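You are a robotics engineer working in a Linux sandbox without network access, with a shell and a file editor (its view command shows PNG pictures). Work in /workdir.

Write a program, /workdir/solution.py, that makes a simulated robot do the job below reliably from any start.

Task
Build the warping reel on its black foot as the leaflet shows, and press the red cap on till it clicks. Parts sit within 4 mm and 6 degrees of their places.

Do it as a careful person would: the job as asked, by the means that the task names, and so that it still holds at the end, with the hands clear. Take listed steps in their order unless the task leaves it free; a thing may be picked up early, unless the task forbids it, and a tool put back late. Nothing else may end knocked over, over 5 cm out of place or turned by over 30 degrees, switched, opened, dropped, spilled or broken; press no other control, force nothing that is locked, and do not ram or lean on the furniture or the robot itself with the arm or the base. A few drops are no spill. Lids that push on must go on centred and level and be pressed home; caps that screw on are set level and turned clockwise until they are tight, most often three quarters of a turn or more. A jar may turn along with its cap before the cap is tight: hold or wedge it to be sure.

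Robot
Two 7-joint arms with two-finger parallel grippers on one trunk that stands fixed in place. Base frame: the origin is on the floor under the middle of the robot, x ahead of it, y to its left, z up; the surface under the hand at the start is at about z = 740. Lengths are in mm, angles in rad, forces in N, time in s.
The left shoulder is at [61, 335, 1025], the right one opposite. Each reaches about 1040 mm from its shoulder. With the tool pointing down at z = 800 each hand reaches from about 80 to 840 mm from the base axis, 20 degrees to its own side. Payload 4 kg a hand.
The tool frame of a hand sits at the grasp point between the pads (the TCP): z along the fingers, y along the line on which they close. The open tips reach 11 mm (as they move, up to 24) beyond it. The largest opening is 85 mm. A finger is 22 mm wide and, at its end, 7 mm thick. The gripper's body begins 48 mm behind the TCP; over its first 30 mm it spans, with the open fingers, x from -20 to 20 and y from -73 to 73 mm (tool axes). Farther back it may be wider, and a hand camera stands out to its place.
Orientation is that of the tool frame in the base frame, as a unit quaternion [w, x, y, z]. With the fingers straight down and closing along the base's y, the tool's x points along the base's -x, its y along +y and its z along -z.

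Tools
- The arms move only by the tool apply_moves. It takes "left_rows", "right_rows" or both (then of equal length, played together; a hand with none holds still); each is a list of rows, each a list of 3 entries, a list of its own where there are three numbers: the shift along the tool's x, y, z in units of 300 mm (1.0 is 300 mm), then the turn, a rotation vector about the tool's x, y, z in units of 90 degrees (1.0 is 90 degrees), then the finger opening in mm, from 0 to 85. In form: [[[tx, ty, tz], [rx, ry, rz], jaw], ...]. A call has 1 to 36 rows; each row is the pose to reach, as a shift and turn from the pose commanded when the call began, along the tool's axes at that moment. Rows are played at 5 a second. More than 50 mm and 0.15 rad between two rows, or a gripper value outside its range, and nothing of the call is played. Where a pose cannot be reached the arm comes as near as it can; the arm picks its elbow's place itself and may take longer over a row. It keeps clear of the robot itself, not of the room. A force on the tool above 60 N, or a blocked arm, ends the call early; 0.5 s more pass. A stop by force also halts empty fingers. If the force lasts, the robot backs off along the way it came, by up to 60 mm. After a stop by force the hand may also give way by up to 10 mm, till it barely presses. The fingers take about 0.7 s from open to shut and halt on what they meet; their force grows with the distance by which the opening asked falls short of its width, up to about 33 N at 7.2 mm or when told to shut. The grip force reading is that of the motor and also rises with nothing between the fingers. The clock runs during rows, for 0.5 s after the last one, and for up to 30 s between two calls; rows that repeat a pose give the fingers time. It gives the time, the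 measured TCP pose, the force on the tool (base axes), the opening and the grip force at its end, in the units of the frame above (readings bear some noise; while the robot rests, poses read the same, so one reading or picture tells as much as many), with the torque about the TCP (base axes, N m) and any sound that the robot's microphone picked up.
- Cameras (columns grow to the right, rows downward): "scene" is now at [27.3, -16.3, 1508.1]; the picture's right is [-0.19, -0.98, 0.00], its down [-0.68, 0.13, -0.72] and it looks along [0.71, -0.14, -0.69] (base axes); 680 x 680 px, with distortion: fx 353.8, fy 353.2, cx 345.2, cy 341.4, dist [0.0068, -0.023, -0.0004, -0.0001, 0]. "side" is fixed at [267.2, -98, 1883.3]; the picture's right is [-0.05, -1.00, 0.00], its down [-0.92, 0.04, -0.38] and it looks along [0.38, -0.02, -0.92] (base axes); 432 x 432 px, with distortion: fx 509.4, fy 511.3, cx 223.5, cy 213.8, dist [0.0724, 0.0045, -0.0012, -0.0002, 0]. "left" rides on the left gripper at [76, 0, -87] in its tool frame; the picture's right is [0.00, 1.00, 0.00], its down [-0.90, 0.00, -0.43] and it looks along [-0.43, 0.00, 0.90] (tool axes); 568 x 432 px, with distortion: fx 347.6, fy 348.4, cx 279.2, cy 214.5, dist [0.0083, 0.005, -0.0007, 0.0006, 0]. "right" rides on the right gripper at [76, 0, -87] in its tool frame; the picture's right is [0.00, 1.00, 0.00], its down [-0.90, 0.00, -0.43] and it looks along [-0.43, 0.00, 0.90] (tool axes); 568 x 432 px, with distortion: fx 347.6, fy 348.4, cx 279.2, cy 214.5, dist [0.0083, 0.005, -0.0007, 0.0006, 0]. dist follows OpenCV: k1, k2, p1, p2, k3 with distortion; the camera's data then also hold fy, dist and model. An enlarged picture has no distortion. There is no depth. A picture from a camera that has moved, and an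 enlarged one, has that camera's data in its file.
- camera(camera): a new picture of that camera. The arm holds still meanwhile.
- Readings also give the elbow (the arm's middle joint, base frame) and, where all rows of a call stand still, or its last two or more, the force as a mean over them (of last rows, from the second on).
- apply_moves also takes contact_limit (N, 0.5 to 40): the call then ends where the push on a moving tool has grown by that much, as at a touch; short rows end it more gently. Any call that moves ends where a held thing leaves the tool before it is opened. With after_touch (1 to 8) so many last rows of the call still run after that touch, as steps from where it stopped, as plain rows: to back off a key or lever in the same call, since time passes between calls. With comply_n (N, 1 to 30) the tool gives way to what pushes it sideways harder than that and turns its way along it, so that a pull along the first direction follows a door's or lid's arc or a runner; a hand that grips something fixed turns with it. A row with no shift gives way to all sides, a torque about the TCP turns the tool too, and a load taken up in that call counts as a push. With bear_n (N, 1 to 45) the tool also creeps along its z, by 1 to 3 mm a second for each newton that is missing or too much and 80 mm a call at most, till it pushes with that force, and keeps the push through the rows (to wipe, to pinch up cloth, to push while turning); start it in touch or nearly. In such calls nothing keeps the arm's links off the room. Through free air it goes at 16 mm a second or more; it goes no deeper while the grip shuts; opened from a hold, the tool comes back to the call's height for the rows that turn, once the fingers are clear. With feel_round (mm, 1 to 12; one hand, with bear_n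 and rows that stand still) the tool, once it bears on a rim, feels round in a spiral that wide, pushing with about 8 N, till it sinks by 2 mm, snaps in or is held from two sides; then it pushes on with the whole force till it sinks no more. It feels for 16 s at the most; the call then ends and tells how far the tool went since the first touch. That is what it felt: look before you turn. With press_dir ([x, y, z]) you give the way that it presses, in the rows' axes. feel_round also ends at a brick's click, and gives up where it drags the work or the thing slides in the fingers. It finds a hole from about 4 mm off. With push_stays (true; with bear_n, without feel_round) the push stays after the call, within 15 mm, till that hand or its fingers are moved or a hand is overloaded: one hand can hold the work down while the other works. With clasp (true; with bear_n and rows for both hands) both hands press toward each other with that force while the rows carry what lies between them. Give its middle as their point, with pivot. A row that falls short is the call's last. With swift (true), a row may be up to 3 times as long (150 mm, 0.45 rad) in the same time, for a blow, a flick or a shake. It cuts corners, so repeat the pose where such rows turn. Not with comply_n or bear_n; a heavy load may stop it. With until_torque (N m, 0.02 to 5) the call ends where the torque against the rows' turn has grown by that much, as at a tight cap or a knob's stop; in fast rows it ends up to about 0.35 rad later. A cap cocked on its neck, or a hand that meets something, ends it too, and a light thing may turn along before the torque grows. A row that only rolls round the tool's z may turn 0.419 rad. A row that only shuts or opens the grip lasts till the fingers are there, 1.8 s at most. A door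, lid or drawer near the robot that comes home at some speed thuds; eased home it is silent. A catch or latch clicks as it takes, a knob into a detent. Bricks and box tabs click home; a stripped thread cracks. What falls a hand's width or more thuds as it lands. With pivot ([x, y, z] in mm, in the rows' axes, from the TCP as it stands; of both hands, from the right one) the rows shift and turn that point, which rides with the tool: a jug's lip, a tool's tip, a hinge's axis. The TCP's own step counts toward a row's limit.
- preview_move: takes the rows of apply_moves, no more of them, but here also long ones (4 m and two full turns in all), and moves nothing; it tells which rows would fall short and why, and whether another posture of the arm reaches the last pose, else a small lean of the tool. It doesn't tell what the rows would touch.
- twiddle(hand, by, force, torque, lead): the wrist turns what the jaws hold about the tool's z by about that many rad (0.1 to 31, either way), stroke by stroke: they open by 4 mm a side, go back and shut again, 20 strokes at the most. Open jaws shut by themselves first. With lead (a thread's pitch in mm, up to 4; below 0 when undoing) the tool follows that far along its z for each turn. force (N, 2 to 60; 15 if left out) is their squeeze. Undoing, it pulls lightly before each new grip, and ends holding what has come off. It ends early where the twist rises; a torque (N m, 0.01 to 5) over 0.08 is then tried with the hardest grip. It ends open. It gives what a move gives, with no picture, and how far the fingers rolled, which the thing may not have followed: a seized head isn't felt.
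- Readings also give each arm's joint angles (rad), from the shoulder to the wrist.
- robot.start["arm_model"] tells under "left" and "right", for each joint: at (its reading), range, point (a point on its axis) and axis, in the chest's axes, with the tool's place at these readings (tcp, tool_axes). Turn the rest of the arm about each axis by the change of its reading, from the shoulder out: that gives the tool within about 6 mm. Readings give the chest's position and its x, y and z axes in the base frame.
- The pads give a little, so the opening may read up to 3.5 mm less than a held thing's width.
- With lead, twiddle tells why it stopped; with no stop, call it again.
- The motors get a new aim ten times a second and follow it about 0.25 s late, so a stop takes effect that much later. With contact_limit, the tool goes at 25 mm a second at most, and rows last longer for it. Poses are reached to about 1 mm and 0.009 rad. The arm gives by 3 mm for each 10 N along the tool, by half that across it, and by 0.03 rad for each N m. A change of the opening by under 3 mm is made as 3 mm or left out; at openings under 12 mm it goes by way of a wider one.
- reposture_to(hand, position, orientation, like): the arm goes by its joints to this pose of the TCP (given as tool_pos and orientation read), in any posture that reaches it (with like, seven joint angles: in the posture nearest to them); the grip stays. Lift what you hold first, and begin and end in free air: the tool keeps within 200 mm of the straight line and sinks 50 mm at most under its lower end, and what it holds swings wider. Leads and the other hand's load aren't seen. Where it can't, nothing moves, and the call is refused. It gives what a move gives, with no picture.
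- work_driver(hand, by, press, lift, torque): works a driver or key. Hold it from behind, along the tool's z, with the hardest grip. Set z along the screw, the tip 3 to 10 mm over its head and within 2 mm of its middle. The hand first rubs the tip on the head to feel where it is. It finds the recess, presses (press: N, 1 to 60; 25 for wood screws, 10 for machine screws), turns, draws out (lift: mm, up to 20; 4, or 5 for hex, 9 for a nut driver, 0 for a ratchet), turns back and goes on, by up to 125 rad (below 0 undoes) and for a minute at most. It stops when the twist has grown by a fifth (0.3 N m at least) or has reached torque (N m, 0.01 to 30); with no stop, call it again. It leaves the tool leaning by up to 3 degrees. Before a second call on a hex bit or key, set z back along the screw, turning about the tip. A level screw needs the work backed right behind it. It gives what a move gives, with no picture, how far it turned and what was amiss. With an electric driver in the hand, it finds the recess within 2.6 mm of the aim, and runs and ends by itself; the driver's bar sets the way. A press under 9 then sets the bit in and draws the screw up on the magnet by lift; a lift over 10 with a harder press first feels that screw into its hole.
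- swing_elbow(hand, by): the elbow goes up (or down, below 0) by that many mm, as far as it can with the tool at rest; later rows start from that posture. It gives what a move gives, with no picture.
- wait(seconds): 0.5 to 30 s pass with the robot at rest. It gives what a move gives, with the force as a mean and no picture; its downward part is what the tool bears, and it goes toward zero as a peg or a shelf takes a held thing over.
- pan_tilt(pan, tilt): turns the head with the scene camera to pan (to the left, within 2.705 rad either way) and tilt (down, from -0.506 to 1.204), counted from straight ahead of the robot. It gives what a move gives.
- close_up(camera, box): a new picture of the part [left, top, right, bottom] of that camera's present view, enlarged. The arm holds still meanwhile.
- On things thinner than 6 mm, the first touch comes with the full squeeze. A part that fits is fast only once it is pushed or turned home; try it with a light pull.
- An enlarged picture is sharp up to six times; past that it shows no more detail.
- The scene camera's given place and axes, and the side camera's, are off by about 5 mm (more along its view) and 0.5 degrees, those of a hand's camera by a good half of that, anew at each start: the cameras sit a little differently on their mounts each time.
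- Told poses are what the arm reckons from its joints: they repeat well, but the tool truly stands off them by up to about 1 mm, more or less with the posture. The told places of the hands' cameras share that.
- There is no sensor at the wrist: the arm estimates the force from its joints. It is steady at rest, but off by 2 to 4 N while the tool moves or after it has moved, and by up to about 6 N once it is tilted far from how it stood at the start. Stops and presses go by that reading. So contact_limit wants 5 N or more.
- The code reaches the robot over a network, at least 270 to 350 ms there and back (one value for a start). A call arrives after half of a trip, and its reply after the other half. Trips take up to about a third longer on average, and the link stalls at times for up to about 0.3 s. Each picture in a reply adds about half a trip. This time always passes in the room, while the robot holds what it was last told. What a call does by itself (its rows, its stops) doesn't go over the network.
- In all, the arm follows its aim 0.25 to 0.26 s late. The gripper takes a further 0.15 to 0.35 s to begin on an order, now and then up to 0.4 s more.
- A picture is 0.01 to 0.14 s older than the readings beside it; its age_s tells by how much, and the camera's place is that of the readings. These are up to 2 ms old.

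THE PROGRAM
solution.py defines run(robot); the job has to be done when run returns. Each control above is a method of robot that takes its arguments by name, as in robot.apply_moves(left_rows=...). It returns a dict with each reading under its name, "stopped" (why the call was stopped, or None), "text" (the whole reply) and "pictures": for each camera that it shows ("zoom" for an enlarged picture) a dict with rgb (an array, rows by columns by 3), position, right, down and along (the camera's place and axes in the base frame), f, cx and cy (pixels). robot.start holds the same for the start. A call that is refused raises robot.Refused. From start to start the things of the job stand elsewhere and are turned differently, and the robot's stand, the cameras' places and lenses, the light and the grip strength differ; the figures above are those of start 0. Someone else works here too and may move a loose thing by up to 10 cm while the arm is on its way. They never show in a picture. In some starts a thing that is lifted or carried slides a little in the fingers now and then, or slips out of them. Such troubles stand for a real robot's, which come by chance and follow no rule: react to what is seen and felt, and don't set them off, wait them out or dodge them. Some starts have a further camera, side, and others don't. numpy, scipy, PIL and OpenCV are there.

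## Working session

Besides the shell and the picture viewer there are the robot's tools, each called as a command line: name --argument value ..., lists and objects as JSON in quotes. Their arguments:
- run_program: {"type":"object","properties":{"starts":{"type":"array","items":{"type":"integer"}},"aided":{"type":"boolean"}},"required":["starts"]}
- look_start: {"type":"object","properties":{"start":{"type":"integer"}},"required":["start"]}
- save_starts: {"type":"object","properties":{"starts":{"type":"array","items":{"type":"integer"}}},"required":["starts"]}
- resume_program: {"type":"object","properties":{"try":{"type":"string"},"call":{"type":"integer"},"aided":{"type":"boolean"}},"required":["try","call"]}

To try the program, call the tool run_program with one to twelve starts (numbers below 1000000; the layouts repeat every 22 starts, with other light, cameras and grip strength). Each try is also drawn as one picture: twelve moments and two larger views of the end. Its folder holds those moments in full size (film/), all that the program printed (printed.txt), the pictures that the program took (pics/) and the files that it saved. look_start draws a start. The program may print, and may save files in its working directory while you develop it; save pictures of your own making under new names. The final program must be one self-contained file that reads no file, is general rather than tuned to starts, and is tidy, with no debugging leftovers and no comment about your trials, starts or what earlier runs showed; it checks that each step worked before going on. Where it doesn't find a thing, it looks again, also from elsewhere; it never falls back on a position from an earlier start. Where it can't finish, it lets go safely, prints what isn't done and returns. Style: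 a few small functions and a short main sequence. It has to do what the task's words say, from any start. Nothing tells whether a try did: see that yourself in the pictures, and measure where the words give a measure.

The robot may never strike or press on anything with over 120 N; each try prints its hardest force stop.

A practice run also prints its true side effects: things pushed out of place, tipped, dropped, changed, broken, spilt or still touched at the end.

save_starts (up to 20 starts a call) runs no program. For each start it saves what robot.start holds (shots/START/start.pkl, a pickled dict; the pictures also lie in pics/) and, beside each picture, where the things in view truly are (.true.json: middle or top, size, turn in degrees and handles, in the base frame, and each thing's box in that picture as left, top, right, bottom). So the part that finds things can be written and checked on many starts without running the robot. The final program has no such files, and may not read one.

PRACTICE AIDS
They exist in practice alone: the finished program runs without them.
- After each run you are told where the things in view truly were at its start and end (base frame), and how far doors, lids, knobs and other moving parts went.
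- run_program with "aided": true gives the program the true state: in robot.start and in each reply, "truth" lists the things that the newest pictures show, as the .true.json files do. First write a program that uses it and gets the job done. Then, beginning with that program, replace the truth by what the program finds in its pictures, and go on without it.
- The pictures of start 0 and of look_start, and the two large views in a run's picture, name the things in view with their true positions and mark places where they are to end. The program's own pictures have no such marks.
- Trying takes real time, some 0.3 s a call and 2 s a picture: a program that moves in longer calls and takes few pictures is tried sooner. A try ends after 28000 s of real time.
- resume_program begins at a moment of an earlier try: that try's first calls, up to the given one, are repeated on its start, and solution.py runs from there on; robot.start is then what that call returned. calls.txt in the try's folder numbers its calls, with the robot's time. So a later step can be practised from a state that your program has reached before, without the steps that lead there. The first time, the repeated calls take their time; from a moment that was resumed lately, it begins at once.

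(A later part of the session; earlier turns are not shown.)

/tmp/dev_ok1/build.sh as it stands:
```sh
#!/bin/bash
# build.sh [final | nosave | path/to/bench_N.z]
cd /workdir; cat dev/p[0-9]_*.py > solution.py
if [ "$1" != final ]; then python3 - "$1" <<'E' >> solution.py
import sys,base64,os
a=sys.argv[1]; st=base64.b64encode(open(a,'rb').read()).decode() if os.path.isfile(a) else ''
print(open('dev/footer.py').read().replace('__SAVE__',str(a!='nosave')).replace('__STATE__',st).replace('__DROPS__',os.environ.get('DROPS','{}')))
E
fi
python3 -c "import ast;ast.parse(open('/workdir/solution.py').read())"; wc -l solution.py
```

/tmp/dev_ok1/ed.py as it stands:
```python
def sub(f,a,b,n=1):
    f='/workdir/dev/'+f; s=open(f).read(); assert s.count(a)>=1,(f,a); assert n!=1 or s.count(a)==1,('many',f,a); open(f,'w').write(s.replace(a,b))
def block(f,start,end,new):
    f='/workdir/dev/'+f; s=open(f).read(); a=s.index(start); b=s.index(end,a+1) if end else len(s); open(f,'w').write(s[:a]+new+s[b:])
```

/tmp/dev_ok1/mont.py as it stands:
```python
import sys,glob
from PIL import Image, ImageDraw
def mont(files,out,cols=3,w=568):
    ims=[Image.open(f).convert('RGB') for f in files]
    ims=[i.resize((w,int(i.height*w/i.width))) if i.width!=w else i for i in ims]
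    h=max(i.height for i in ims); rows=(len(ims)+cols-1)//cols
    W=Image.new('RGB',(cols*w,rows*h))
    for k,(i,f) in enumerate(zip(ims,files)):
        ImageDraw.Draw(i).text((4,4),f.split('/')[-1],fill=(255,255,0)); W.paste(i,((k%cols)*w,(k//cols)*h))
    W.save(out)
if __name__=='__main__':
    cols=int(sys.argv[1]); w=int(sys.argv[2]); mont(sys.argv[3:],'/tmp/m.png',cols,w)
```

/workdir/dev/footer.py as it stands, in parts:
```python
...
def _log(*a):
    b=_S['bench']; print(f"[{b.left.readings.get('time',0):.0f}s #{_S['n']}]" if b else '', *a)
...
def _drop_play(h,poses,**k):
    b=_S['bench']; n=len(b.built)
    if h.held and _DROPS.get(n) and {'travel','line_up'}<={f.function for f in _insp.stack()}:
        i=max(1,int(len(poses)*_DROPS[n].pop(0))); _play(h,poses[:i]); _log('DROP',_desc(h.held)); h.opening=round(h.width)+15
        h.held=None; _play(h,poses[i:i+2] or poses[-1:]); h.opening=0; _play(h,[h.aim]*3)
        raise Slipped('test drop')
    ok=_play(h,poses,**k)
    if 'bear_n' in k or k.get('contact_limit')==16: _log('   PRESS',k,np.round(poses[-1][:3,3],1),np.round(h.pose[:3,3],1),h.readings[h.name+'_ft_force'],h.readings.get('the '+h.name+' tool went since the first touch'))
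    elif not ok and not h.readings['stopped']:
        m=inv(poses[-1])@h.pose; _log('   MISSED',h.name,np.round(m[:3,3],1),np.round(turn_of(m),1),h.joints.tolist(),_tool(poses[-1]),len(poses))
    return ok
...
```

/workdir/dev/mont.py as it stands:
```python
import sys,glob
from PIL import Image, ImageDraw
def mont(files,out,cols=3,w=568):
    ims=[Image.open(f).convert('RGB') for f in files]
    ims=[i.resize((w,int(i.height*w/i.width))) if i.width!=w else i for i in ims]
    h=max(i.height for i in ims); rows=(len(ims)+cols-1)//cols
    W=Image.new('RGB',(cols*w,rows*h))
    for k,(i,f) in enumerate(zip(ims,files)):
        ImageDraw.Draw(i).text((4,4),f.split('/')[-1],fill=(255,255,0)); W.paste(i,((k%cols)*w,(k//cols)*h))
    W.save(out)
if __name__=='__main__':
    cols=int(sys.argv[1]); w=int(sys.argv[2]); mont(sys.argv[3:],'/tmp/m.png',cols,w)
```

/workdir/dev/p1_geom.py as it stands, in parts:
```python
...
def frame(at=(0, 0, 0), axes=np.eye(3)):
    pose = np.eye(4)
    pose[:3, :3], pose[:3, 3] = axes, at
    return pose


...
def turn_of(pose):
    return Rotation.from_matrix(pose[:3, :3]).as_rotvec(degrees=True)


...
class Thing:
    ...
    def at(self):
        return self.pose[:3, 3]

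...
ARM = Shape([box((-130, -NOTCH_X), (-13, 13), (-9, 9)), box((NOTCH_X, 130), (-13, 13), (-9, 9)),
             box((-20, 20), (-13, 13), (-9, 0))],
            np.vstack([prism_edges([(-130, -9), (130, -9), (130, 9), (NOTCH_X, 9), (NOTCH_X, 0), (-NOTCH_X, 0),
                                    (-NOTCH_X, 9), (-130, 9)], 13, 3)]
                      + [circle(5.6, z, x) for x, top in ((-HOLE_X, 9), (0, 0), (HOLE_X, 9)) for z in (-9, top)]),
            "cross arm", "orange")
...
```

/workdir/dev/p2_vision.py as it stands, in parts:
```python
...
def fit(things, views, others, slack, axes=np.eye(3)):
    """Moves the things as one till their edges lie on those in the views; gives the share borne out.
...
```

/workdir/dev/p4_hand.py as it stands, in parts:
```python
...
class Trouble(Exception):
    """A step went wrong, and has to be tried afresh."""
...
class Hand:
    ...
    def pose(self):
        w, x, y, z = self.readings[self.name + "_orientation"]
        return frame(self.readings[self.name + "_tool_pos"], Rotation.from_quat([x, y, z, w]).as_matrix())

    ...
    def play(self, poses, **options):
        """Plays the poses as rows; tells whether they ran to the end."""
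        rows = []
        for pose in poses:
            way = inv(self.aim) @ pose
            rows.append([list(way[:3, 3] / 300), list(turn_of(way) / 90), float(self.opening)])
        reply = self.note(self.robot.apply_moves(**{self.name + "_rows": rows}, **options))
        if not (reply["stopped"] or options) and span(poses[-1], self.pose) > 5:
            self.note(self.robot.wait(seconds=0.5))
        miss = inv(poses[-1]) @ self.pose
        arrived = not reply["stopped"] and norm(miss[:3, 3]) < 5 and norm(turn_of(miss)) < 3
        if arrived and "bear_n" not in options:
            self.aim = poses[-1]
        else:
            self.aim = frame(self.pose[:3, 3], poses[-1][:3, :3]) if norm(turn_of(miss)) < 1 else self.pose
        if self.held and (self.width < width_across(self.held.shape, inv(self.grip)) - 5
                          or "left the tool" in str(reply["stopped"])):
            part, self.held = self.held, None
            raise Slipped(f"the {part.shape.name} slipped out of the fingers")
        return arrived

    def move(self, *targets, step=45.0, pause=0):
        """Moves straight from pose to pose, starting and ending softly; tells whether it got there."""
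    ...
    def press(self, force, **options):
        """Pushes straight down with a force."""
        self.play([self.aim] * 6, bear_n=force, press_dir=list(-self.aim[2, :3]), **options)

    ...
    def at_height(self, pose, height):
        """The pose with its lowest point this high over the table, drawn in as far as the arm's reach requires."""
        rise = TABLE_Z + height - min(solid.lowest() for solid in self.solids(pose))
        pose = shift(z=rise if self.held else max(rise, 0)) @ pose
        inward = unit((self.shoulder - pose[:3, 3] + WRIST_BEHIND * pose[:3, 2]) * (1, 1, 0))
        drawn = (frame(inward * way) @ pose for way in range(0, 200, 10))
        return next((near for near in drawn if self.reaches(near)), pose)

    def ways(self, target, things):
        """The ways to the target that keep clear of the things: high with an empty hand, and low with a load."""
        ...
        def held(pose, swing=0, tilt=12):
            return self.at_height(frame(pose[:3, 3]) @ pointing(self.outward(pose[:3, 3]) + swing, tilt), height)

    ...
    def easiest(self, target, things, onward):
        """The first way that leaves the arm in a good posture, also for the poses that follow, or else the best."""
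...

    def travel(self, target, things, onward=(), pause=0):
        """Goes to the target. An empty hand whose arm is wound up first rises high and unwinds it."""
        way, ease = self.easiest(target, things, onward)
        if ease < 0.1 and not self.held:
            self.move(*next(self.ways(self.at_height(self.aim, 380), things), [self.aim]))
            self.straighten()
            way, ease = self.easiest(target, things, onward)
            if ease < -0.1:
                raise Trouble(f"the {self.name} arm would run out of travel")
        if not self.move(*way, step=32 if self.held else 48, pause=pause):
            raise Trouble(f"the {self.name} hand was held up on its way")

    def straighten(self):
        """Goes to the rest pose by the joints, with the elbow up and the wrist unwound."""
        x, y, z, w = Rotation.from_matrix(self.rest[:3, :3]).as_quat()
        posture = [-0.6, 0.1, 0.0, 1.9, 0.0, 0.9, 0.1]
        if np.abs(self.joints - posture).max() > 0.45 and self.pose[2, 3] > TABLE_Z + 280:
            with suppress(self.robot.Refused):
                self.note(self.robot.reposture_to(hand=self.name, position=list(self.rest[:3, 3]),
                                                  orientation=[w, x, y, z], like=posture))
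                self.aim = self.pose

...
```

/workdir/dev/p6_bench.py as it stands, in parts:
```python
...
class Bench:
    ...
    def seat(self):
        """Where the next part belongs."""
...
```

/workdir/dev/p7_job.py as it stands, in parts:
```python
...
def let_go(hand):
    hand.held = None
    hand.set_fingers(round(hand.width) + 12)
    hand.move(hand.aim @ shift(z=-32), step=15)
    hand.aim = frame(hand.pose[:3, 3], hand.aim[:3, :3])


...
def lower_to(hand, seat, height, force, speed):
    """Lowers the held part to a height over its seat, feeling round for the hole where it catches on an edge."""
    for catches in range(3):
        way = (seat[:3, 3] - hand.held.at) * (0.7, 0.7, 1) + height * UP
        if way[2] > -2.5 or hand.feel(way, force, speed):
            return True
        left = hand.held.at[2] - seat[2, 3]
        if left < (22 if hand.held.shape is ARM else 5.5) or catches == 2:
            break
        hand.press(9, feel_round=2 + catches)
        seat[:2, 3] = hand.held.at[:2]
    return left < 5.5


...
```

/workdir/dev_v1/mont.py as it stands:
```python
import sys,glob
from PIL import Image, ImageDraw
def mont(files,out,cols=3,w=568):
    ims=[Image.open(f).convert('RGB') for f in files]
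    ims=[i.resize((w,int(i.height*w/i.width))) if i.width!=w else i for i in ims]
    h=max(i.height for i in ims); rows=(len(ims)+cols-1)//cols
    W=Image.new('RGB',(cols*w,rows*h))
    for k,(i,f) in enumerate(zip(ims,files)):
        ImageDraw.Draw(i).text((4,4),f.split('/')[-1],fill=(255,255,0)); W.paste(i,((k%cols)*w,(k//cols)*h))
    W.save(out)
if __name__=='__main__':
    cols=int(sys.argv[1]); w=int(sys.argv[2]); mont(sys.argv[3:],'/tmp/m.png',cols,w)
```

run_program --starts '[6,7]'

```text
start 6: the program ran to its end; ended at 719 s after 300 calls; force stops 0; side effects: none; picture: runs/022_start6/film.png
truly, at the start (base frame, mm): 
truly, at the end (base frame, mm): reel foot middle [602.0, -113.0, 841.0], turned -28.0 degrees; cross arm middle [602.0, -114.0, 783.0], turned -84.0 degrees; cross arm middle [602.0, -114.0, 783.0], turned 5.0 degrees; cross arm middle [602.0, -114.0, 921.0], turned -85.0 degrees; cross arm middle [602.0, -114.0, 921.0], turned 5.0 degrees; reel stave middle [612.0, -228.0, 852.0], turned -74.0 degrees; reel stave middle [716.0, -104.0, 852.0], turned -70.0 degrees; reel stave middle [591.0, 0.0, 852.0], turned -53.0 degrees; reel stave middle [487.0, -124.0, 852.0], turned -55.0 degrees; white bearing ring middle [602.0, -113.0, 770.0], turned -35.0 degrees; red end cap middle [602.0, -113.0, 941.0], turned 64.0 degrees; blue towel middle [590.0, 466.0, 766.0], its own corners [[534.0, 380.0, 749.0], [567.0, 435.0, 741.0], [625.0, 550.0, 741.0], [530.0, 430.0, 754.0]], 16% lying open; stave rack middle [667.0, -367.0, 752.0], turned -82.0 degrees
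n [-0.0, -0.0] True 0.72
[600s #255]    fit measure_seat x [601.9, -112.8, 740.0] yaw 0.0 lean [-0.0, -0.0] True 0.73
[600s #255] seat [ 601.9 -112.8  921. ] at [546.3, -88.3, 984.0] head 5 tilt 36 [1.232, 0.649, 0.49, 1.389, 0.291, 0.812, -1.145]
[605s #257] over: off [ 0.3 -0.1 38. ]
[616s #259]    PRESS {'contact_limit': 16} [ 547.4 -118.1  955.5] [ 547.2 -118.5  955.4] [-2.5, 0.2, 2.0] None
[623s #260]    PRESS {'contact_limit': 16} [ 547.4 -118.1  947.1] [ 547.7 -117.9  946.7] [-1.8, -0.4, 1.4] None
[625s #261] lowered: True off [-0.3  0.6 -0.7] [-2.0, 1.1, 2.9]
[628s #264]    seated? cross arm [602.1, -112.9, 920.6] yaw 5.2 lean [0.3, 0.1] DOWN 0.9 1.0
[631s #265] SAVED 9 built
[648s #271]    fit inspect rack [668.9, -366.7, 740.0] yaw 8.5 lean [-0.0, -0.0] True 0.67
[648s #271] scan 2 cap sure
[648s #271]       cap [696.5, -430.4, 756.2] yaw 180.0 lean [-7.5, -1.8] True 0.6
[648s #271]    CPU scan 1.7
[648s #271]    CPU plan 1.8
[648s #271] TAKE cap [696.5, -430.4, 756.2] yaw 180.0 lean [-7.5, -1.8] at [692.0, -424.1, 777.4] head -76 tilt 36
[659s #273]    fit take cap [696.4, -430.5, 756.1] yaw 179.1 lean [-8.0, -1.4] True 0.71
[675s #283] took right 22.4 at [691.9, -424.1, 822.6] head -77 tilt 36 [0.541, 1.021, 0.794, 1.436, -0.096, 0.637, -1.447]
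[688s #287] held cap [576.9, -127.0, 963.2] yaw -75.0 lean [-1.0, 5.2] moved [ 0.8 -0.4 -1.4] [-5.3 -1.1 -0.1] 0.83
[688s #287]    fit follow_foot foot [602.3, -113.9, 740.0] yaw -0.0 lean [-0.0, -0.0] True 0.81
[688s #287]    fit measure_seat x [602.7, -113.6, 740.0] yaw 0.0 lean [-0.0, 0.0] True 0.85
[688s #287] seat [ 602.7 -113.6  941. ] at [569.8, -130.2, 986.2] head 29 tilt 35 [-0.358, 0.443, -0.913, 1.894, 0.73, 0.431, -0.485]
[697s #292] over: off [ 0.1 -0.2 18.1]
[697s #293]    stopped: stopped in row 10 (right hand): the force on the tool changed by as much as was asked; the commanded pose now 
[700s #293] lowered: True off [-0.3  0.1  1.2] [-2.3, -0.1, 0.7]
[700s #294]    SOUND 'heard' snap ['heard: snap']
[703s #294]    PRESS {'bear_n': 14, 'press_dir': [np.float64(-0.5951782210514811), np.float64(0.09265258751140751), np.float64(0.7982345414810331)]} [ 595.8 -118.7  965. ] [ 595.6 -118.7  963.1] [-5.1, -2.8, 12.7] None
[705s #295]    PRESS {'bear_n': 2, 'press_dir': [np.float64(-0.5951782210514811), np.float64(0.09265258751140751), np.float64(0.7982345414810331)]} [ 595.6 -118.7  963.1] [ 595.7 -118.6  963.2] [-1.9, -0.2, 3.1] None
[710s #298] SAVED 10 built
[719s #300] END wall 1122 cpu 59

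start 7: the program ran to its end; ended at 740 s after 310 calls; force stops 0; side effects: none; picture: runs/022_start7/film.png
truly, at the start (base frame, mm): reel foot middle [634.0, 35.0, 841.0], turned 57.0 degrees; cross arm middle [631.0, 232.0, 755.0], turned 162.0 degrees; cross arm middle [653.0, 307.0, 755.0], turned -3.0 degrees; cross arm middle [656.0, 362.0, 755.0], turned -3.0 degrees; cross arm middle [660.0, 418.0, 755.0], turned -3.0 degrees; reel stave middle [660.0, -180.0, 824.0], turned -90.0 degrees; reel stave middle [660.0, -240.0, 824.0], turned -90.0 degrees; reel stave middle [718.0, -180.0, 824.0], turned -90.0 degrees; reel stave middle [718.0, -240.0, 824.0], turned -90.0 degrees; white bearing ring middle [704.0, -299.0, 748.0], turned 29.0 degrees; red end cap middle [746.0, -132.0, 755.0], turned 137.0 degrees; stave rack middle [650.0, -210.0, 752.0], turned -90.0 degrees; arm board middle [655.0, 335.0, 743.0], turned -93.0 degrees
truly, at the end (base frame, mm): reel foot middle [634.0, 35.0, 841.0], turned 57.0 degrees; cross arm middle [634.0, 35.0, 783.0], turned 110.0 degrees; cross arm middle [635.0, 35.0, 783.0], turned 19.0 degrees; cross arm middle [635.0, 35.0, 921.0], turned -70.0 degrees; cross arm middle [634.0, 35.0, 921.0], turned 19.0 degrees; reel stave middle [674.0, -73.0, 852.0], turned -75.0 degrees; reel stave middle [743.0, 73.0, 852.0], turned -59.0 degrees; reel stave middle [595.0, 143.0, 852.0], turned -59.0 degrees; reel stave middle [526.0, -3.0, 852.0], turned -58.0 degrees; white bearing ring middle [635.0, 35.0, 770.0], turned 0.0 degrees; red end cap middle [634.0, 35.0, 941.0], turned 121.0 degrees; blue towel middle [590.0, 616.0, 766.0], its own corners [[534.0, 530.0, 749.0], [567.0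, 585.0, 741.0], [625.0, 700.0, 741.0], [530.0, 580.0, 754.0]], 16% lying open; arm board middle [655.0, 335.0, 743.0], turned -93.0 degrees
w -0.0 lean [-0.0, -0.0] True 0.7
[638s #273] seat [633.1  35.2 921. ] at [573.3, 45.6, 983.1] head 20 tilt 35 [0.686, 0.534, -0.141, 1.541, -2.354, -0.949, 1.564]
[643s #275] over: off [ 0.  -0.2 37.9]
[654s #277]    PRESS {'contact_limit': 16} [582.3  17.2 953.3] [582.1  17.  953.4] [2.6, 0.3, -0.1] None
[661s #278]    PRESS {'contact_limit': 16} [582.3  17.2 944.8] [582.7  17.2 944.6] [0.8, 0.4, 0.1] None
[663s #279] lowered: True off [ 0.5 -0.2 -0.8] [0.6, 1.4, 1.1]
[666s #282]    seated? cross arm [633.8, 35.1, 921.0] yaw 19.1 lean [1.0, 0.3] DOWN 0.86 1.0
[668s #283] SAVED 9 built
[684s #286]    CPU travel 3.7
[684s #286]    travel left [-0.26, -0.22, -0.19, -0.3, -0.21, -1.47, -0.65, -0.27, -0.23, -0.2, -0.3, -0.22, -1.66, -0.84, -0.26, -0.21, -0.29, -1.01, 1.67] now 1.69 [-0.504, 0.093, 0.117, 1.852, -0.04, 0.942, 0.115]
[692s #290]    fit inspect rack [650.3, -208.8, 740.0] yaw 0.4 lean [-0.0, -0.0] True 0.69
[692s #290] scan 2 cap sure
[692s #290]       cap [745.8, -130.3, 755.4] yaw -0.0 lean [-0.4, -0.6] True 0.66
[692s #290]    CPU scan 1.8
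[692s #290] TAKE cap [745.8, -130.3, 755.4] yaw -0.0 lean [-0.4, -0.6] at [742.0, -135.6, 773.9] head 54 tilt 21
[700s #292]    fit take cap [746.3, -131.1, 755.7] yaw 0.0 lean [-0.2, -0.3] True 0.77
[712s #299] took right 21.6 at [742.3, -136.0, 820.1] head 54 tilt 20 [-0.002, 1.028, -0.4, 1.058, 0.12, 0.836, 0.712]
[720s #300]    CPU travel 1.7
[720s #302] held cap [616.6, 21.9, 966.0] yaw -14.9 lean [-0.0, -0.0] moved [0.1 0.4 0.5] [0.1 0.1 0. ] 0.76
[720s #302]    fit follow_foot foot [634.7, 36.0, 740.0] yaw -0.0 lean [0.0, -0.0] True 0.81
[720s #302]    fit measure_seat x [634.4, 35.9, 740.0] yaw 0.0 lean [0.0, 0.0] True 0.86
[720s #302] seat [634.4  35.9 941. ] at [611.9, 17.7, 984.5] head 39 tilt 20 [0.393, 0.644, -0.265, 1.232, 0.148, 0.935, 0.042]
[723s #303] over: off [ 0.1 -0.  18.2]
[726s #304] lowered: True off [0.4 0.3 2.3] [-0.1, -0.6, 5.2]
[726s #305]    SOUND 'heard' snap ['heard: snap']
[728s #305]    PRESS {'bear_n': 14, 'press_dir': [np.float64(-0.34266478405738254), np.float64(0.000552953263215283), np.float64(0.9394575775465315)]} [629.7  31.8 957.8] [629.7  31.6 960.5] [-2.0, -3.4, 13.8] [0.3, 0.2, -0.8]
[730s #306]    PRESS {'bear_n': 2, 'press_dir': [np.float64(-0.34266478405738254), np.float64(0.000552953263215283), np.float64(0.9394575775465315)]} [629.7  31.6 960.5] [629.8  31.6 960.5] [2.2, -0.4, 3.5] [0.3, 0.2, -0.8]
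[735s #309] SAVED 10 built
[740s #310] END wall 1184 cpu 69
```

```bash
cd /workdir; cat > dev/brief2.sh <<'E'
for d in runs/$1*/; do echo "== $d"; grep "^\[" $d/printed.txt | grep "TROUBLE\|stopped\|MISSED\|SOUND\|let go\|calib \|seated?.* 0\.[5-9][0-9]* [01]\.\|held \|lowered\|DROP\|END\|fit.*False\|PRESS" | grep -v "fit inspect" | sed 's/stopped in row/row/; s/: the force on the tool changed.*/ force/; s/; the commanded.*//; s/, .press_dir.*)\]}/}/; s/ yaw [-0-9.]* lean/ lean/' | cut -c1-140; done
E
bash dev/brief2.sh 022
```

```text
== runs/022_start6/
[26s #7]    seated? bearing ring [600.8, -112.5, 767.3] lean [0.0, 0.9] 0.7 0.0
[58s #15] calib left [ 2.04  1.2  -1.34] [-0.06  0.38 -0.04] foot [602.1, -112.7, 740.0] lean [0.0, 0.0]
[96s #25] calib right [-1.04  0.87 -1.21] [ 0.24 -0.08  0.04] foot [602.6, -113.3, 740.0] lean [0.0, 0.0]
[109s #28]    seated? bearing ring [600.6, -112.5, 767.3] lean [0.2, 0.9] 0.71 0.0
[146s #44] held bearing ring [548.2, -106.2, 960.3] lean [0.4, -0.2] moved [ 0.9 -0.3 -0.2] [-0.   0.1  0. ] 0.95
[171s #55] lowered: True off [-0.   0.2  1.1] [-0.5, 0.8, 5.8]
[174s #58]    seated? bearing ring [603.0, -113.3, 771.3] lean [0.5, -0.1] 0.86 1.0
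[225s #77] held cross arm [632.1, -110.2, 963.0] lean [-0.2, -0.4] moved [ 0.   0.3 -0.8] [ 0.1  0.  -0. ] 0.89
[247s #85] lowered: True off [-0.2 -0.  -0.3] [0.2, -1.0, 1.1]
[250s #88]    seated? cross arm [601.7, -112.7, 783.0] lean [0.1, -0.2] 0.78 1.0
[283s #104] held cross arm [599.2, -83.0, 964.1] lean [-0.7, 0.1] DOWN moved [ 0.6  0.6 -0.7] [-0.1  0.8 -0.1] 0.93
[309s #112]    PRESS {'contact_limit': 16} [ 549.3 -117.8  815.3] [ 549.4 -118.3  815.1] [-1.5, 1.0, 0.8] None
[316s #113]    PRESS {'contact_limit': 16} [ 549.3 -117.8  806.6] [ 549.5 -117.7  806.5] [-3.1, 0.9, 1.9] None
[318s #114] lowered: True off [-0.2  0.7  0.2] [-1.6, 1.9, 3.3]
[322s #117]    seated? cross arm [601.8, -112.6, 783.5] lean [0.3, -0.2] DOWN 0.81 1.0
[363s #138] held stave [590.6, -231.2, 881.7] lean [0.2, 0.1] moved [ 0.1 -0.6 -0.2] [ 0.1 -0.  -0. ] 0.69
[376s #145] lowered: True off [-0.5 -0.1 -1.4] [0.4, 0.2, 1.7]
[380s #148]    seated? stave [612.5, -229.0, 852.1] lean [0.2, -0.2] 0.75 1.0
[410s #161] held stave [574.5, -12.7, 882.5] lean [0.1, 0.1] moved [ 0.5 -0.5  0.5] [ 0.1  0.1 -0. ] 0.67
[420s #165] lowered: True off [ 0.3 -0.2 -1.1] [1.3, 0.3, 1.0]
[423s #168]    seated? stave [592.4, 0.0, 852.6] lean [-0.0, 0.2] 0.72 1.0
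[452s #182] held stave [697.8, -112.2, 882.8] lean [0.3, -0.0] moved [ 0.5 -0.6  0.3] [ 0.2 -0.  -0. ] 0.67
[465s #189] lowered: True off [-0.4 -0.2 -1.4] [0.8, -1.0, 1.4]
[468s #192]    seated? stave [717.9, -103.6, 852.1] lean [0.2, -0.0] 0.74 1.0
[499s #206] held stave [470.9, -140.3, 883.4] lean [0.3, 0.3] moved [ 0.5 -1.1 -0.2] [ 0.   0.2 -0. ] 0.66
[512s #213] lowered: True off [-0.2 -0.2 -0.9] [0.6, 0.1, 0.6]
[516s #216]    seated? stave [487.4, -124.3, 852.3] lean [0.1, -0.1] 0.62 1.0
[554s #233] held cross arm [632.2, -110.8, 964.2] lean [-0.4, -0.3] moved [-0.   0.  -0.8] [ 0.2 -0.   0. ] 0.87
[564s #236] lowered: True off [ 0.4  0.  -0.1] [-1.2, -0.7, 2.9]
[567s #239]    seated? cross arm [602.0, -112.7, 921.8] lean [-0.3, 0.1] 0.85 1.0
[600s #255] held cross arm [600.2, -82.7, 962.9] lean [-0.1, -0.1] DOWN moved [ 1.   0.8 -2.4] [-0.1  0.6 -0.1] 0.91
[616s #259]    PRESS {'contact_limit': 16} [ 547.4 -118.1  955.5] [ 547.2 -118.5  955.4] [-2.5, 0.2, 2.0] None
[623s #260]    PRESS {'contact_limit': 16} [ 547.4 -118.1  947.1] [ 547.7 -117.9  946.7] [-1.8, -0.4, 1.4] None
[625s #261] lowered: True off [-0.3  0.6 -0.7] [-2.0, 1.1, 2.9]
[628s #264]    seated? cross arm [602.1, -112.9, 920.6] lean [0.3, 0.1] DOWN 0.9 1.0
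[688s #287] held cap [576.9, -127.0, 963.2] lean [-1.0, 5.2] moved [ 0.8 -0.4 -1.4] [-5.3 -1.1 -0.1] 0.83
[697s #293]    stopped: row 10 (right hand) force
[700s #293] lowered: True off [-0.3  0.1  1.2] [-2.3, -0.1, 0.7]
[700s #294]    SOUND 'heard' snap ['heard: snap']
[703s #294]    PRESS {'bear_n': 14} [ 595.8 -118.7  965. ] [ 595.6 -118.7  963.1] [-5.1, -2.8, 12.7] None
[705s #295]    PRESS {'bear_n': 2} [ 595.6 -118.7  963.1] [ 595.7 -118.6  963.2] [-1.9, -0.2, 3.1] None
[719s #300] END wall 1122 cpu 59
== runs/022_start7/
[26s #7]    seated? bearing ring [623.0, 28.5, 766.3] lean [0.3, 0.4] 0.73 0.0
[57s #15] calib left [-1.1   0.75  1.  ] [-0.09 -0.13  0.03] foot [633.8, 35.1, 740.0] lean [0.0, 0.0]
[93s #25] calib right [4.25 0.58 4.45] [ 0.05 -0.09  0.26] foot [634.5, 36.2, 740.0] lean [0.0, 0.0]
[106s #28]    seated? bearing ring [623.1, 28.6, 766.6] lean [0.2, 0.6] 0.71 0.0
[149s #44] held bearing ring [581.8, 12.2, 960.5] lean [-1.3, -0.7] moved [0.  0.5 0.2] [ 0.8 -1.4  0. ] 0.95
[160s #52]    stopped: row 12 (right hand) force
[172s #53]    PRESS {'bear_n': 9, 'press_dir': [np.float64(-0.8029113062232623), np.float64(-0.0011807120692517604), np.float64(0.5960973412
[176s #56]    stopped: row 10 (right hand) force
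[196s #57]    PRESS {'bear_n': 9, 'press_dir': [np.float64(-0.8029113062232623), np.float64(-0.001180712069251741), np.float64(0.59609734126
[196s #57] lowered: True off [0.  0.  0.5] [0.3, 0.0, 8.9]
[202s #60]    MISSED right [-5.6  2.6  2.1] [ 0.5 -0.5 -0.1] [0.278, 0.977, -0.489, 2.009, -0.408, -0.831, 0.567] at [606.2, 20.5, 805.8] he
[202s #60]    let go [-0.2 -3.  -5.8]
[202s #61]    seated? bearing ring [635.1, 35.8, 771.1] lean [0.4, -0.0] 0.85 1.0
[214s #64]    MISSED right [ 8.3 -3.  -1.6] [-0.4 -0.7 -0.6] [-0.965, 0.133, -0.415, 1.805, 0.061, 0.967, 0.019] at [400.0, -560.0, 1030.0] 
[214s #64] TROUBLE the right hand was held up on its way
[256s #84] held cross arm [663.0, 46.8, 966.5] lean [-0.1, -0.9] moved [ 0.2  0.2 -0.5] [0.9 0.3 0.1] 0.87
[278s #93] lowered: True off [ 0.  -0.4 -0.7] [2.0, 1.5, -0.4]
[281s #96]    seated? cross arm [633.4, 36.1, 784.2] lean [0.0, 0.1] 0.74 1.0
[313s #112] held cross arm [622.7, 63.9, 964.9] lean [-1.6, -0.9] DOWN moved [-0.2  0.2  0. ] [-0.8  2.2 -0.3] 0.91
[342s #123]    PRESS {'contact_limit': 16} [583.6  16.8 811.9] [583.2  16.4 812. ] [-1.1, 0.1, 1.7] None
[350s #124]    PRESS {'contact_limit': 16} [583.6  16.8 803.8] [583.2  16.4 803.9] [1.3, 1.5, 0.2] None
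[351s #125] lowered: True off [ 0.4 -0.4  0.2] [-0.1, -0.1, 4.5]
[355s #128]    seated? cross arm [632.9, 34.4, 784.2] lean [0.6, 0.2] DOWN 0.81 1.0
[399s #149] held stave [652.4, -82.6, 883.6] lean [-0.1, -0.1] moved [-0.3  0.5  0.1] [0.1 0.  0. ] 0.73
[412s #156] lowered: True off [ 0.4 -0.5 -0.8] [1.1, 0.8, 2.5]
[415s #159]    seated? stave [673.8, -72.1, 852.1] lean [0.1, -0.1] 0.75 1.0
[449s #176] held stave [576.8, 131.5, 882.2] lean [-0.3, 0.3] moved [ 0.1  0.  -0.3] [-0.2 -0.  -0. ] 0.7
[461s #182] lowered: True off [-0.4  0.2 -1.6] [-0.1, 2.6, 3.6]
[464s #185]    seated? stave [597.0, 144.4, 852.3] lean [0.1, 0.2] 0.8 1.0
[499s #202] held stave [725.9, 63.0, 883.0] lean [-0.3, 0.3] moved [ 0.1  0.2 -0.1] [-0.3 -0.2 -0. ] 0.72
[511s #208] lowered: True off [ 0.7  0.2 -1.7] [0.6, 0.4, 1.5]
[514s #211]    seated? stave [742.9, 74.7, 852.5] lean [0.1, 0.1] 0.8 1.0
[544s #227] held stave [508.4, -16.8, 881.5] lean [-0.6, 0.3] moved [0.5 0.3 0.1] [-0.3 -0.2 -0. ] 0.69
[558s #234] lowered: True off [-0.5  0.  -1.5] [-0.1, 1.5, 1.1]
[561s #237]    seated? stave [526.2, -2.9, 852.7] lean [0.1, 0.1] 0.75 1.0
[597s #254] held cross arm [661.8, 46.2, 966.7] lean [-0.0, -0.1] moved [-0.   0.  -0.7] [0.3 0.1 0.1] 0.84
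[608s #258] lowered: True off [-0.2 -0.5 -1.3] [2.7, 1.1, 1.1]
[612s #261]    seated? cross arm [633.5, 36.6, 921.8] lean [-0.1, -0.0] 0.82 1.0
[638s #273] held cross arm [623.8, 64.1, 963.6] lean [-0.5, -0.4] DOWN moved [ 0.4  0.7 -0.8] [-0.2  0.4 -0.1] 0.89
[654s #277]    PRESS {'contact_limit': 16} [582.3  17.2 953.3] [582.1  17.  953.4] [2.6, 0.3, -0.1] None
[661s #278]    PRESS {'contact_limit': 16} [582.3  17.2 944.8] [582.7  17.2 944.6] [0.8, 0.4, 0.1] None
[663s #279] lowered: True off [ 0.5 -0.2 -0.8] [0.6, 1.4, 1.1]
[666s #282]    seated? cross arm [633.8, 35.1, 921.0] lean [1.0, 0.3] DOWN 0.86 1.0
[720s #302] held cap [616.6, 21.9, 966.0] lean [-0.0, -0.0] moved [0.1 0.4 0.5] [0.1 0.1 0. ] 0.76
[726s #304] lowered: True off [0.4 0.3 2.3] [-0.1, -0.6, 5.2]
[726s #305]    SOUND 'heard' snap ['heard: snap']
[728s #305]    PRESS {'bear_n': 14} [629.7  31.8 957.8] [629.7  31.6 960.5] [-2.0, -3.4, 13.8] [0.3, 0.2, -0.8]
[730s #306]    PRESS {'bear_n': 2} [629.7  31.6 960.5] [629.8  31.6 960.5] [2.2, -0.4, 3.5] [0.3, 0.2, -0.8]
[740s #310] END wall 1184 cpu 69
```

View /workdir/runs/022_start6/film.png

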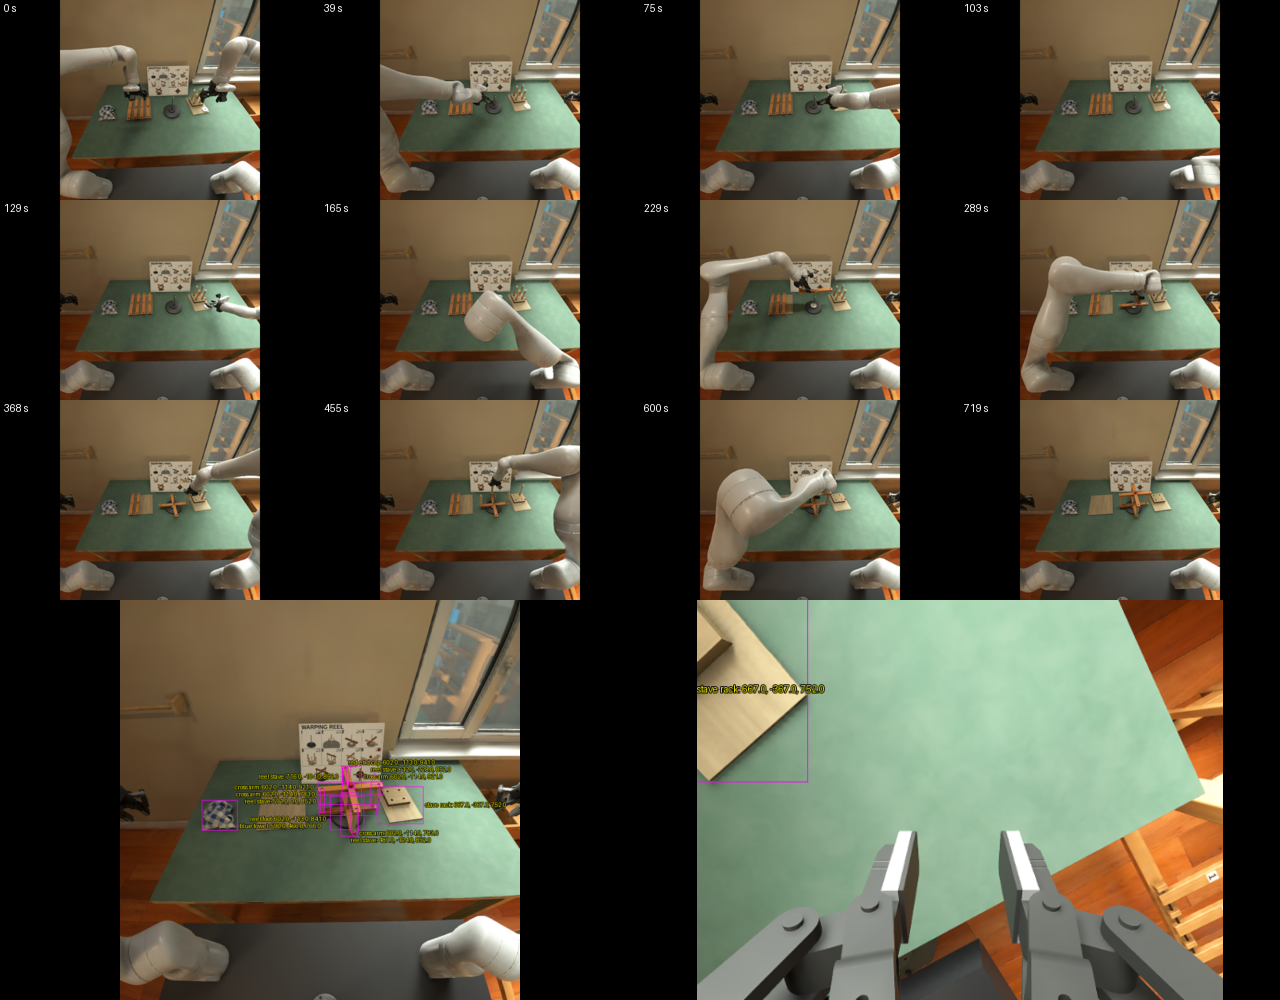

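```bash
cd /workdir; grep "^\[" runs/022_start7/printed.txt | sed -n '/#44\]/,/#61\]/p' | sed "s/, .press_dir.*)\]//" | cut -c1-250; grep -m3 "stopped in row.*force on the tool changed" -r runs/00*/printed.txt | cut -c1-400 | head -3; python3 dev/mont.py 1 1136 runs/022_start7/ov_044_seat.jpg
```

```text
[149s #44] held bearing ring [581.8, 12.2, 960.5] yaw 60.2 lean [-1.3, -0.7] moved [0.  0.5 0.2] [ 0.8 -1.4  0. ] 0.95
[149s #44]    fit follow_foot foot [634.8, 36.0, 740.0] yaw 0.0 lean [-0.0, 0.0] True 0.59
[149s #44]    fit measure_seat x [635.0, 36.4, 740.0] yaw -0.0 lean [0.0, 0.0] True 0.59
[149s #44] seat [635.   36.4 770. ] at [575.0, 8.2, 977.1] head 28 tilt 55 [0.262, 0.496, -0.518, 2.056, -0.78, -0.482, 0.784]
[160s #51] over: off [  0.2   0.3 183.7]
[160s #52]    stopped: stopped in row 12 (right hand): the force on the tool changed by as much as was asked; the commanded pose now 
[172s #53]    PRESS {'bear_n': 9, 'feel_round': 2} [629.   32.7 952.4] [629.   31.9 872.6] [2.8, -0.9, 2.3] [0.2, -0.9, -80.0]
[176s #56]    stopped: stopped in row 10 (right hand): the force on the tool changed by as much as was asked; the commanded pose now 
[196s #57]    PRESS {'bear_n': 9, 'feel_round': 2} [628.7  32.2 792.9] [629.4  32.3 787.2] [0.3, 0.0, 8.9] [0.3, 0.2, -0.8]
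[196s #57] lowered: True off [0.  0.  0.5] [0.3, 0.0, 8.9]
[202s #60]    MISSED right [-5.6  2.6  2.1] [ 0.5 -0.5 -0.1] [0.278, 0.977, -0.489, 2.009, -0.408, -0.831, 0.567] at [606.2, 20.5, 805.8] head 27 tilt 54 4
[202s #60]    let go [-0.2 -3.  -5.8]
[202s #61]    seated? bearing ring [635.1, 35.8, 771.1] yaw 60.0 lean [0.4, -0.0] 0.85 1.0
runs/004_start0/printed.txt:touch 33.8 e [ 0.  -0.9  9.4] [ 0.16 -0.02 -0.35] stopped in row 1 (left hand): the force on the tool changed by as much as was asked; the commanded pose now lies on the row's line, as far along as the tool got [ 0.8  0.9  0.4  1.7 -0.   0.  -0.6] F [-1.2, 0.0, 0.2] w 44.4 0.1
runs/004_start0/printed.txt:thread 56.3 e [ 1.3  0.8 32.8] [-0.12 -0.21  0.12] stopped in row 2 (left hand): the force on the tool changed by as much as was asked; the commanded pose now lies on the row's line, as far along as the tool got [ 0.5  0.7 -0.1  1.3 -0.1  0.5  0.2] F [-1.4, 1.2, 1.4] w 26.1 32.6
```

View /tmp/m.png

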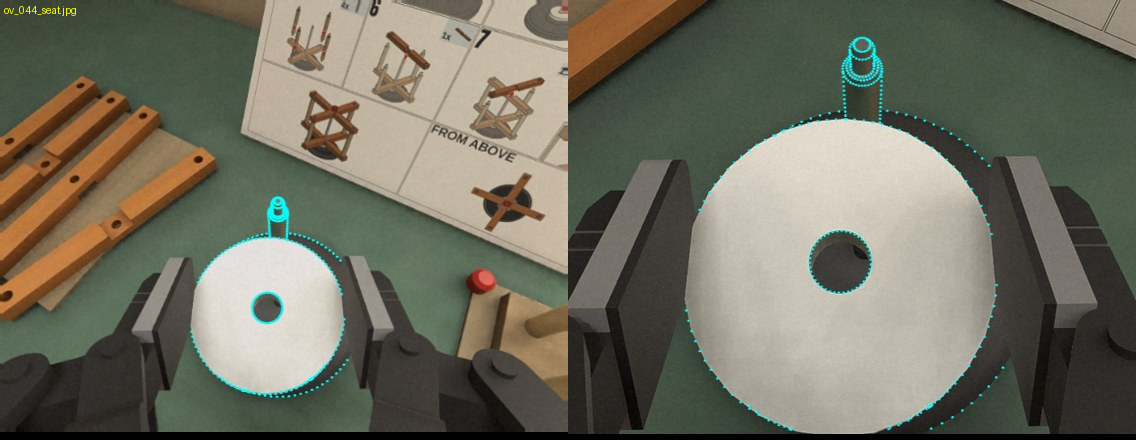

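```bash
cd /workdir/dev; nproc; python3 - <<'E'
from ed import *
sub('p7_job.py','''        if left < (22 if hand.held.shape is ARM else 5.5) or catches == 2:
            break
        hand.press(9, feel_round=2 + catches)
        seat[:2, 3] = hand.held.at[:2]
''','''        if left < 5.5 or catches == 2 or (hand.held.shape is ARM and 8 < left < 22):
            break
        if left > 8:
            hand.press(9, feel_round=2 + catches)
            seat[:2, 3] = hand.held.at[:2]
''')
sub('p7_job.py','''    hand.aim = frame(hand.pose[:3, 3], hand.aim[:3, :3])
''','')
sub('p4_hand.py','''        else:
            self.aim = frame(self.pose[:3, 3], poses[-1][:3, :3]) if norm(turn_of(miss)) < 1 else self.pose
''','''        elif options and "measured one" not in str(reply["stopped"]) and norm(turn_of(miss)) < 1:
            self.aim = frame(self.pose[:3, 3], poses[-1][:3, :3])
        else:
            self.aim = self.pose
''')
block('p4_hand.py','    def travel(self','    def straighten','''    def way_to(self, target, things, onward):
        """The way to the target. An empty hand whose arm is wound up first rises high and unwinds it."""
        way, ease = self.easiest(target, things, onward)
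        if ease < 0.1 and not self.held:
            self.move(*next(self.ways(self.at_height(self.aim, 380), things), [self.aim]))
            self.straighten()
            way, ease = self.easiest(target, things, onward)
            if ease < -0.1:
                raise Trouble(f"the {self.name} arm would run out of travel")
        return way

    def travel(self, target, things, onward=(), pause=0):
        """Goes to the target, setting out afresh if it strays without having touched anything."""
        for _ in range(2):
            if self.move(*self.way_to(target, things, onward), step=32 if self.held else 48, pause=pause):
                return
            if self.readings["stopped"]:
                break
        raise Trouble(f"the {self.name} hand was held up on its way")

''')
sub('footer.py',"_log('   PRESS',k,","_log('   PRESS',{a:v for a,v in k.items() if a!='press_dir'},")
sub('footer.py',"    elif not ok and not h.readings['stopped']:","    elif not ok and h.readings['stopped'] and h.held: _log('   held at',np.round(h.held.at,1),h.readings[h.name+'_ft_force'])\n    elif not ok and not h.readings['stopped']:")
E
cd ..; dev/build.sh; timeout 300 python3 dev/mock.py 8 | tail -1
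```

```text
2
1929 solution.py
   built 10 yaw -45 robot s 454 cpu 13
```

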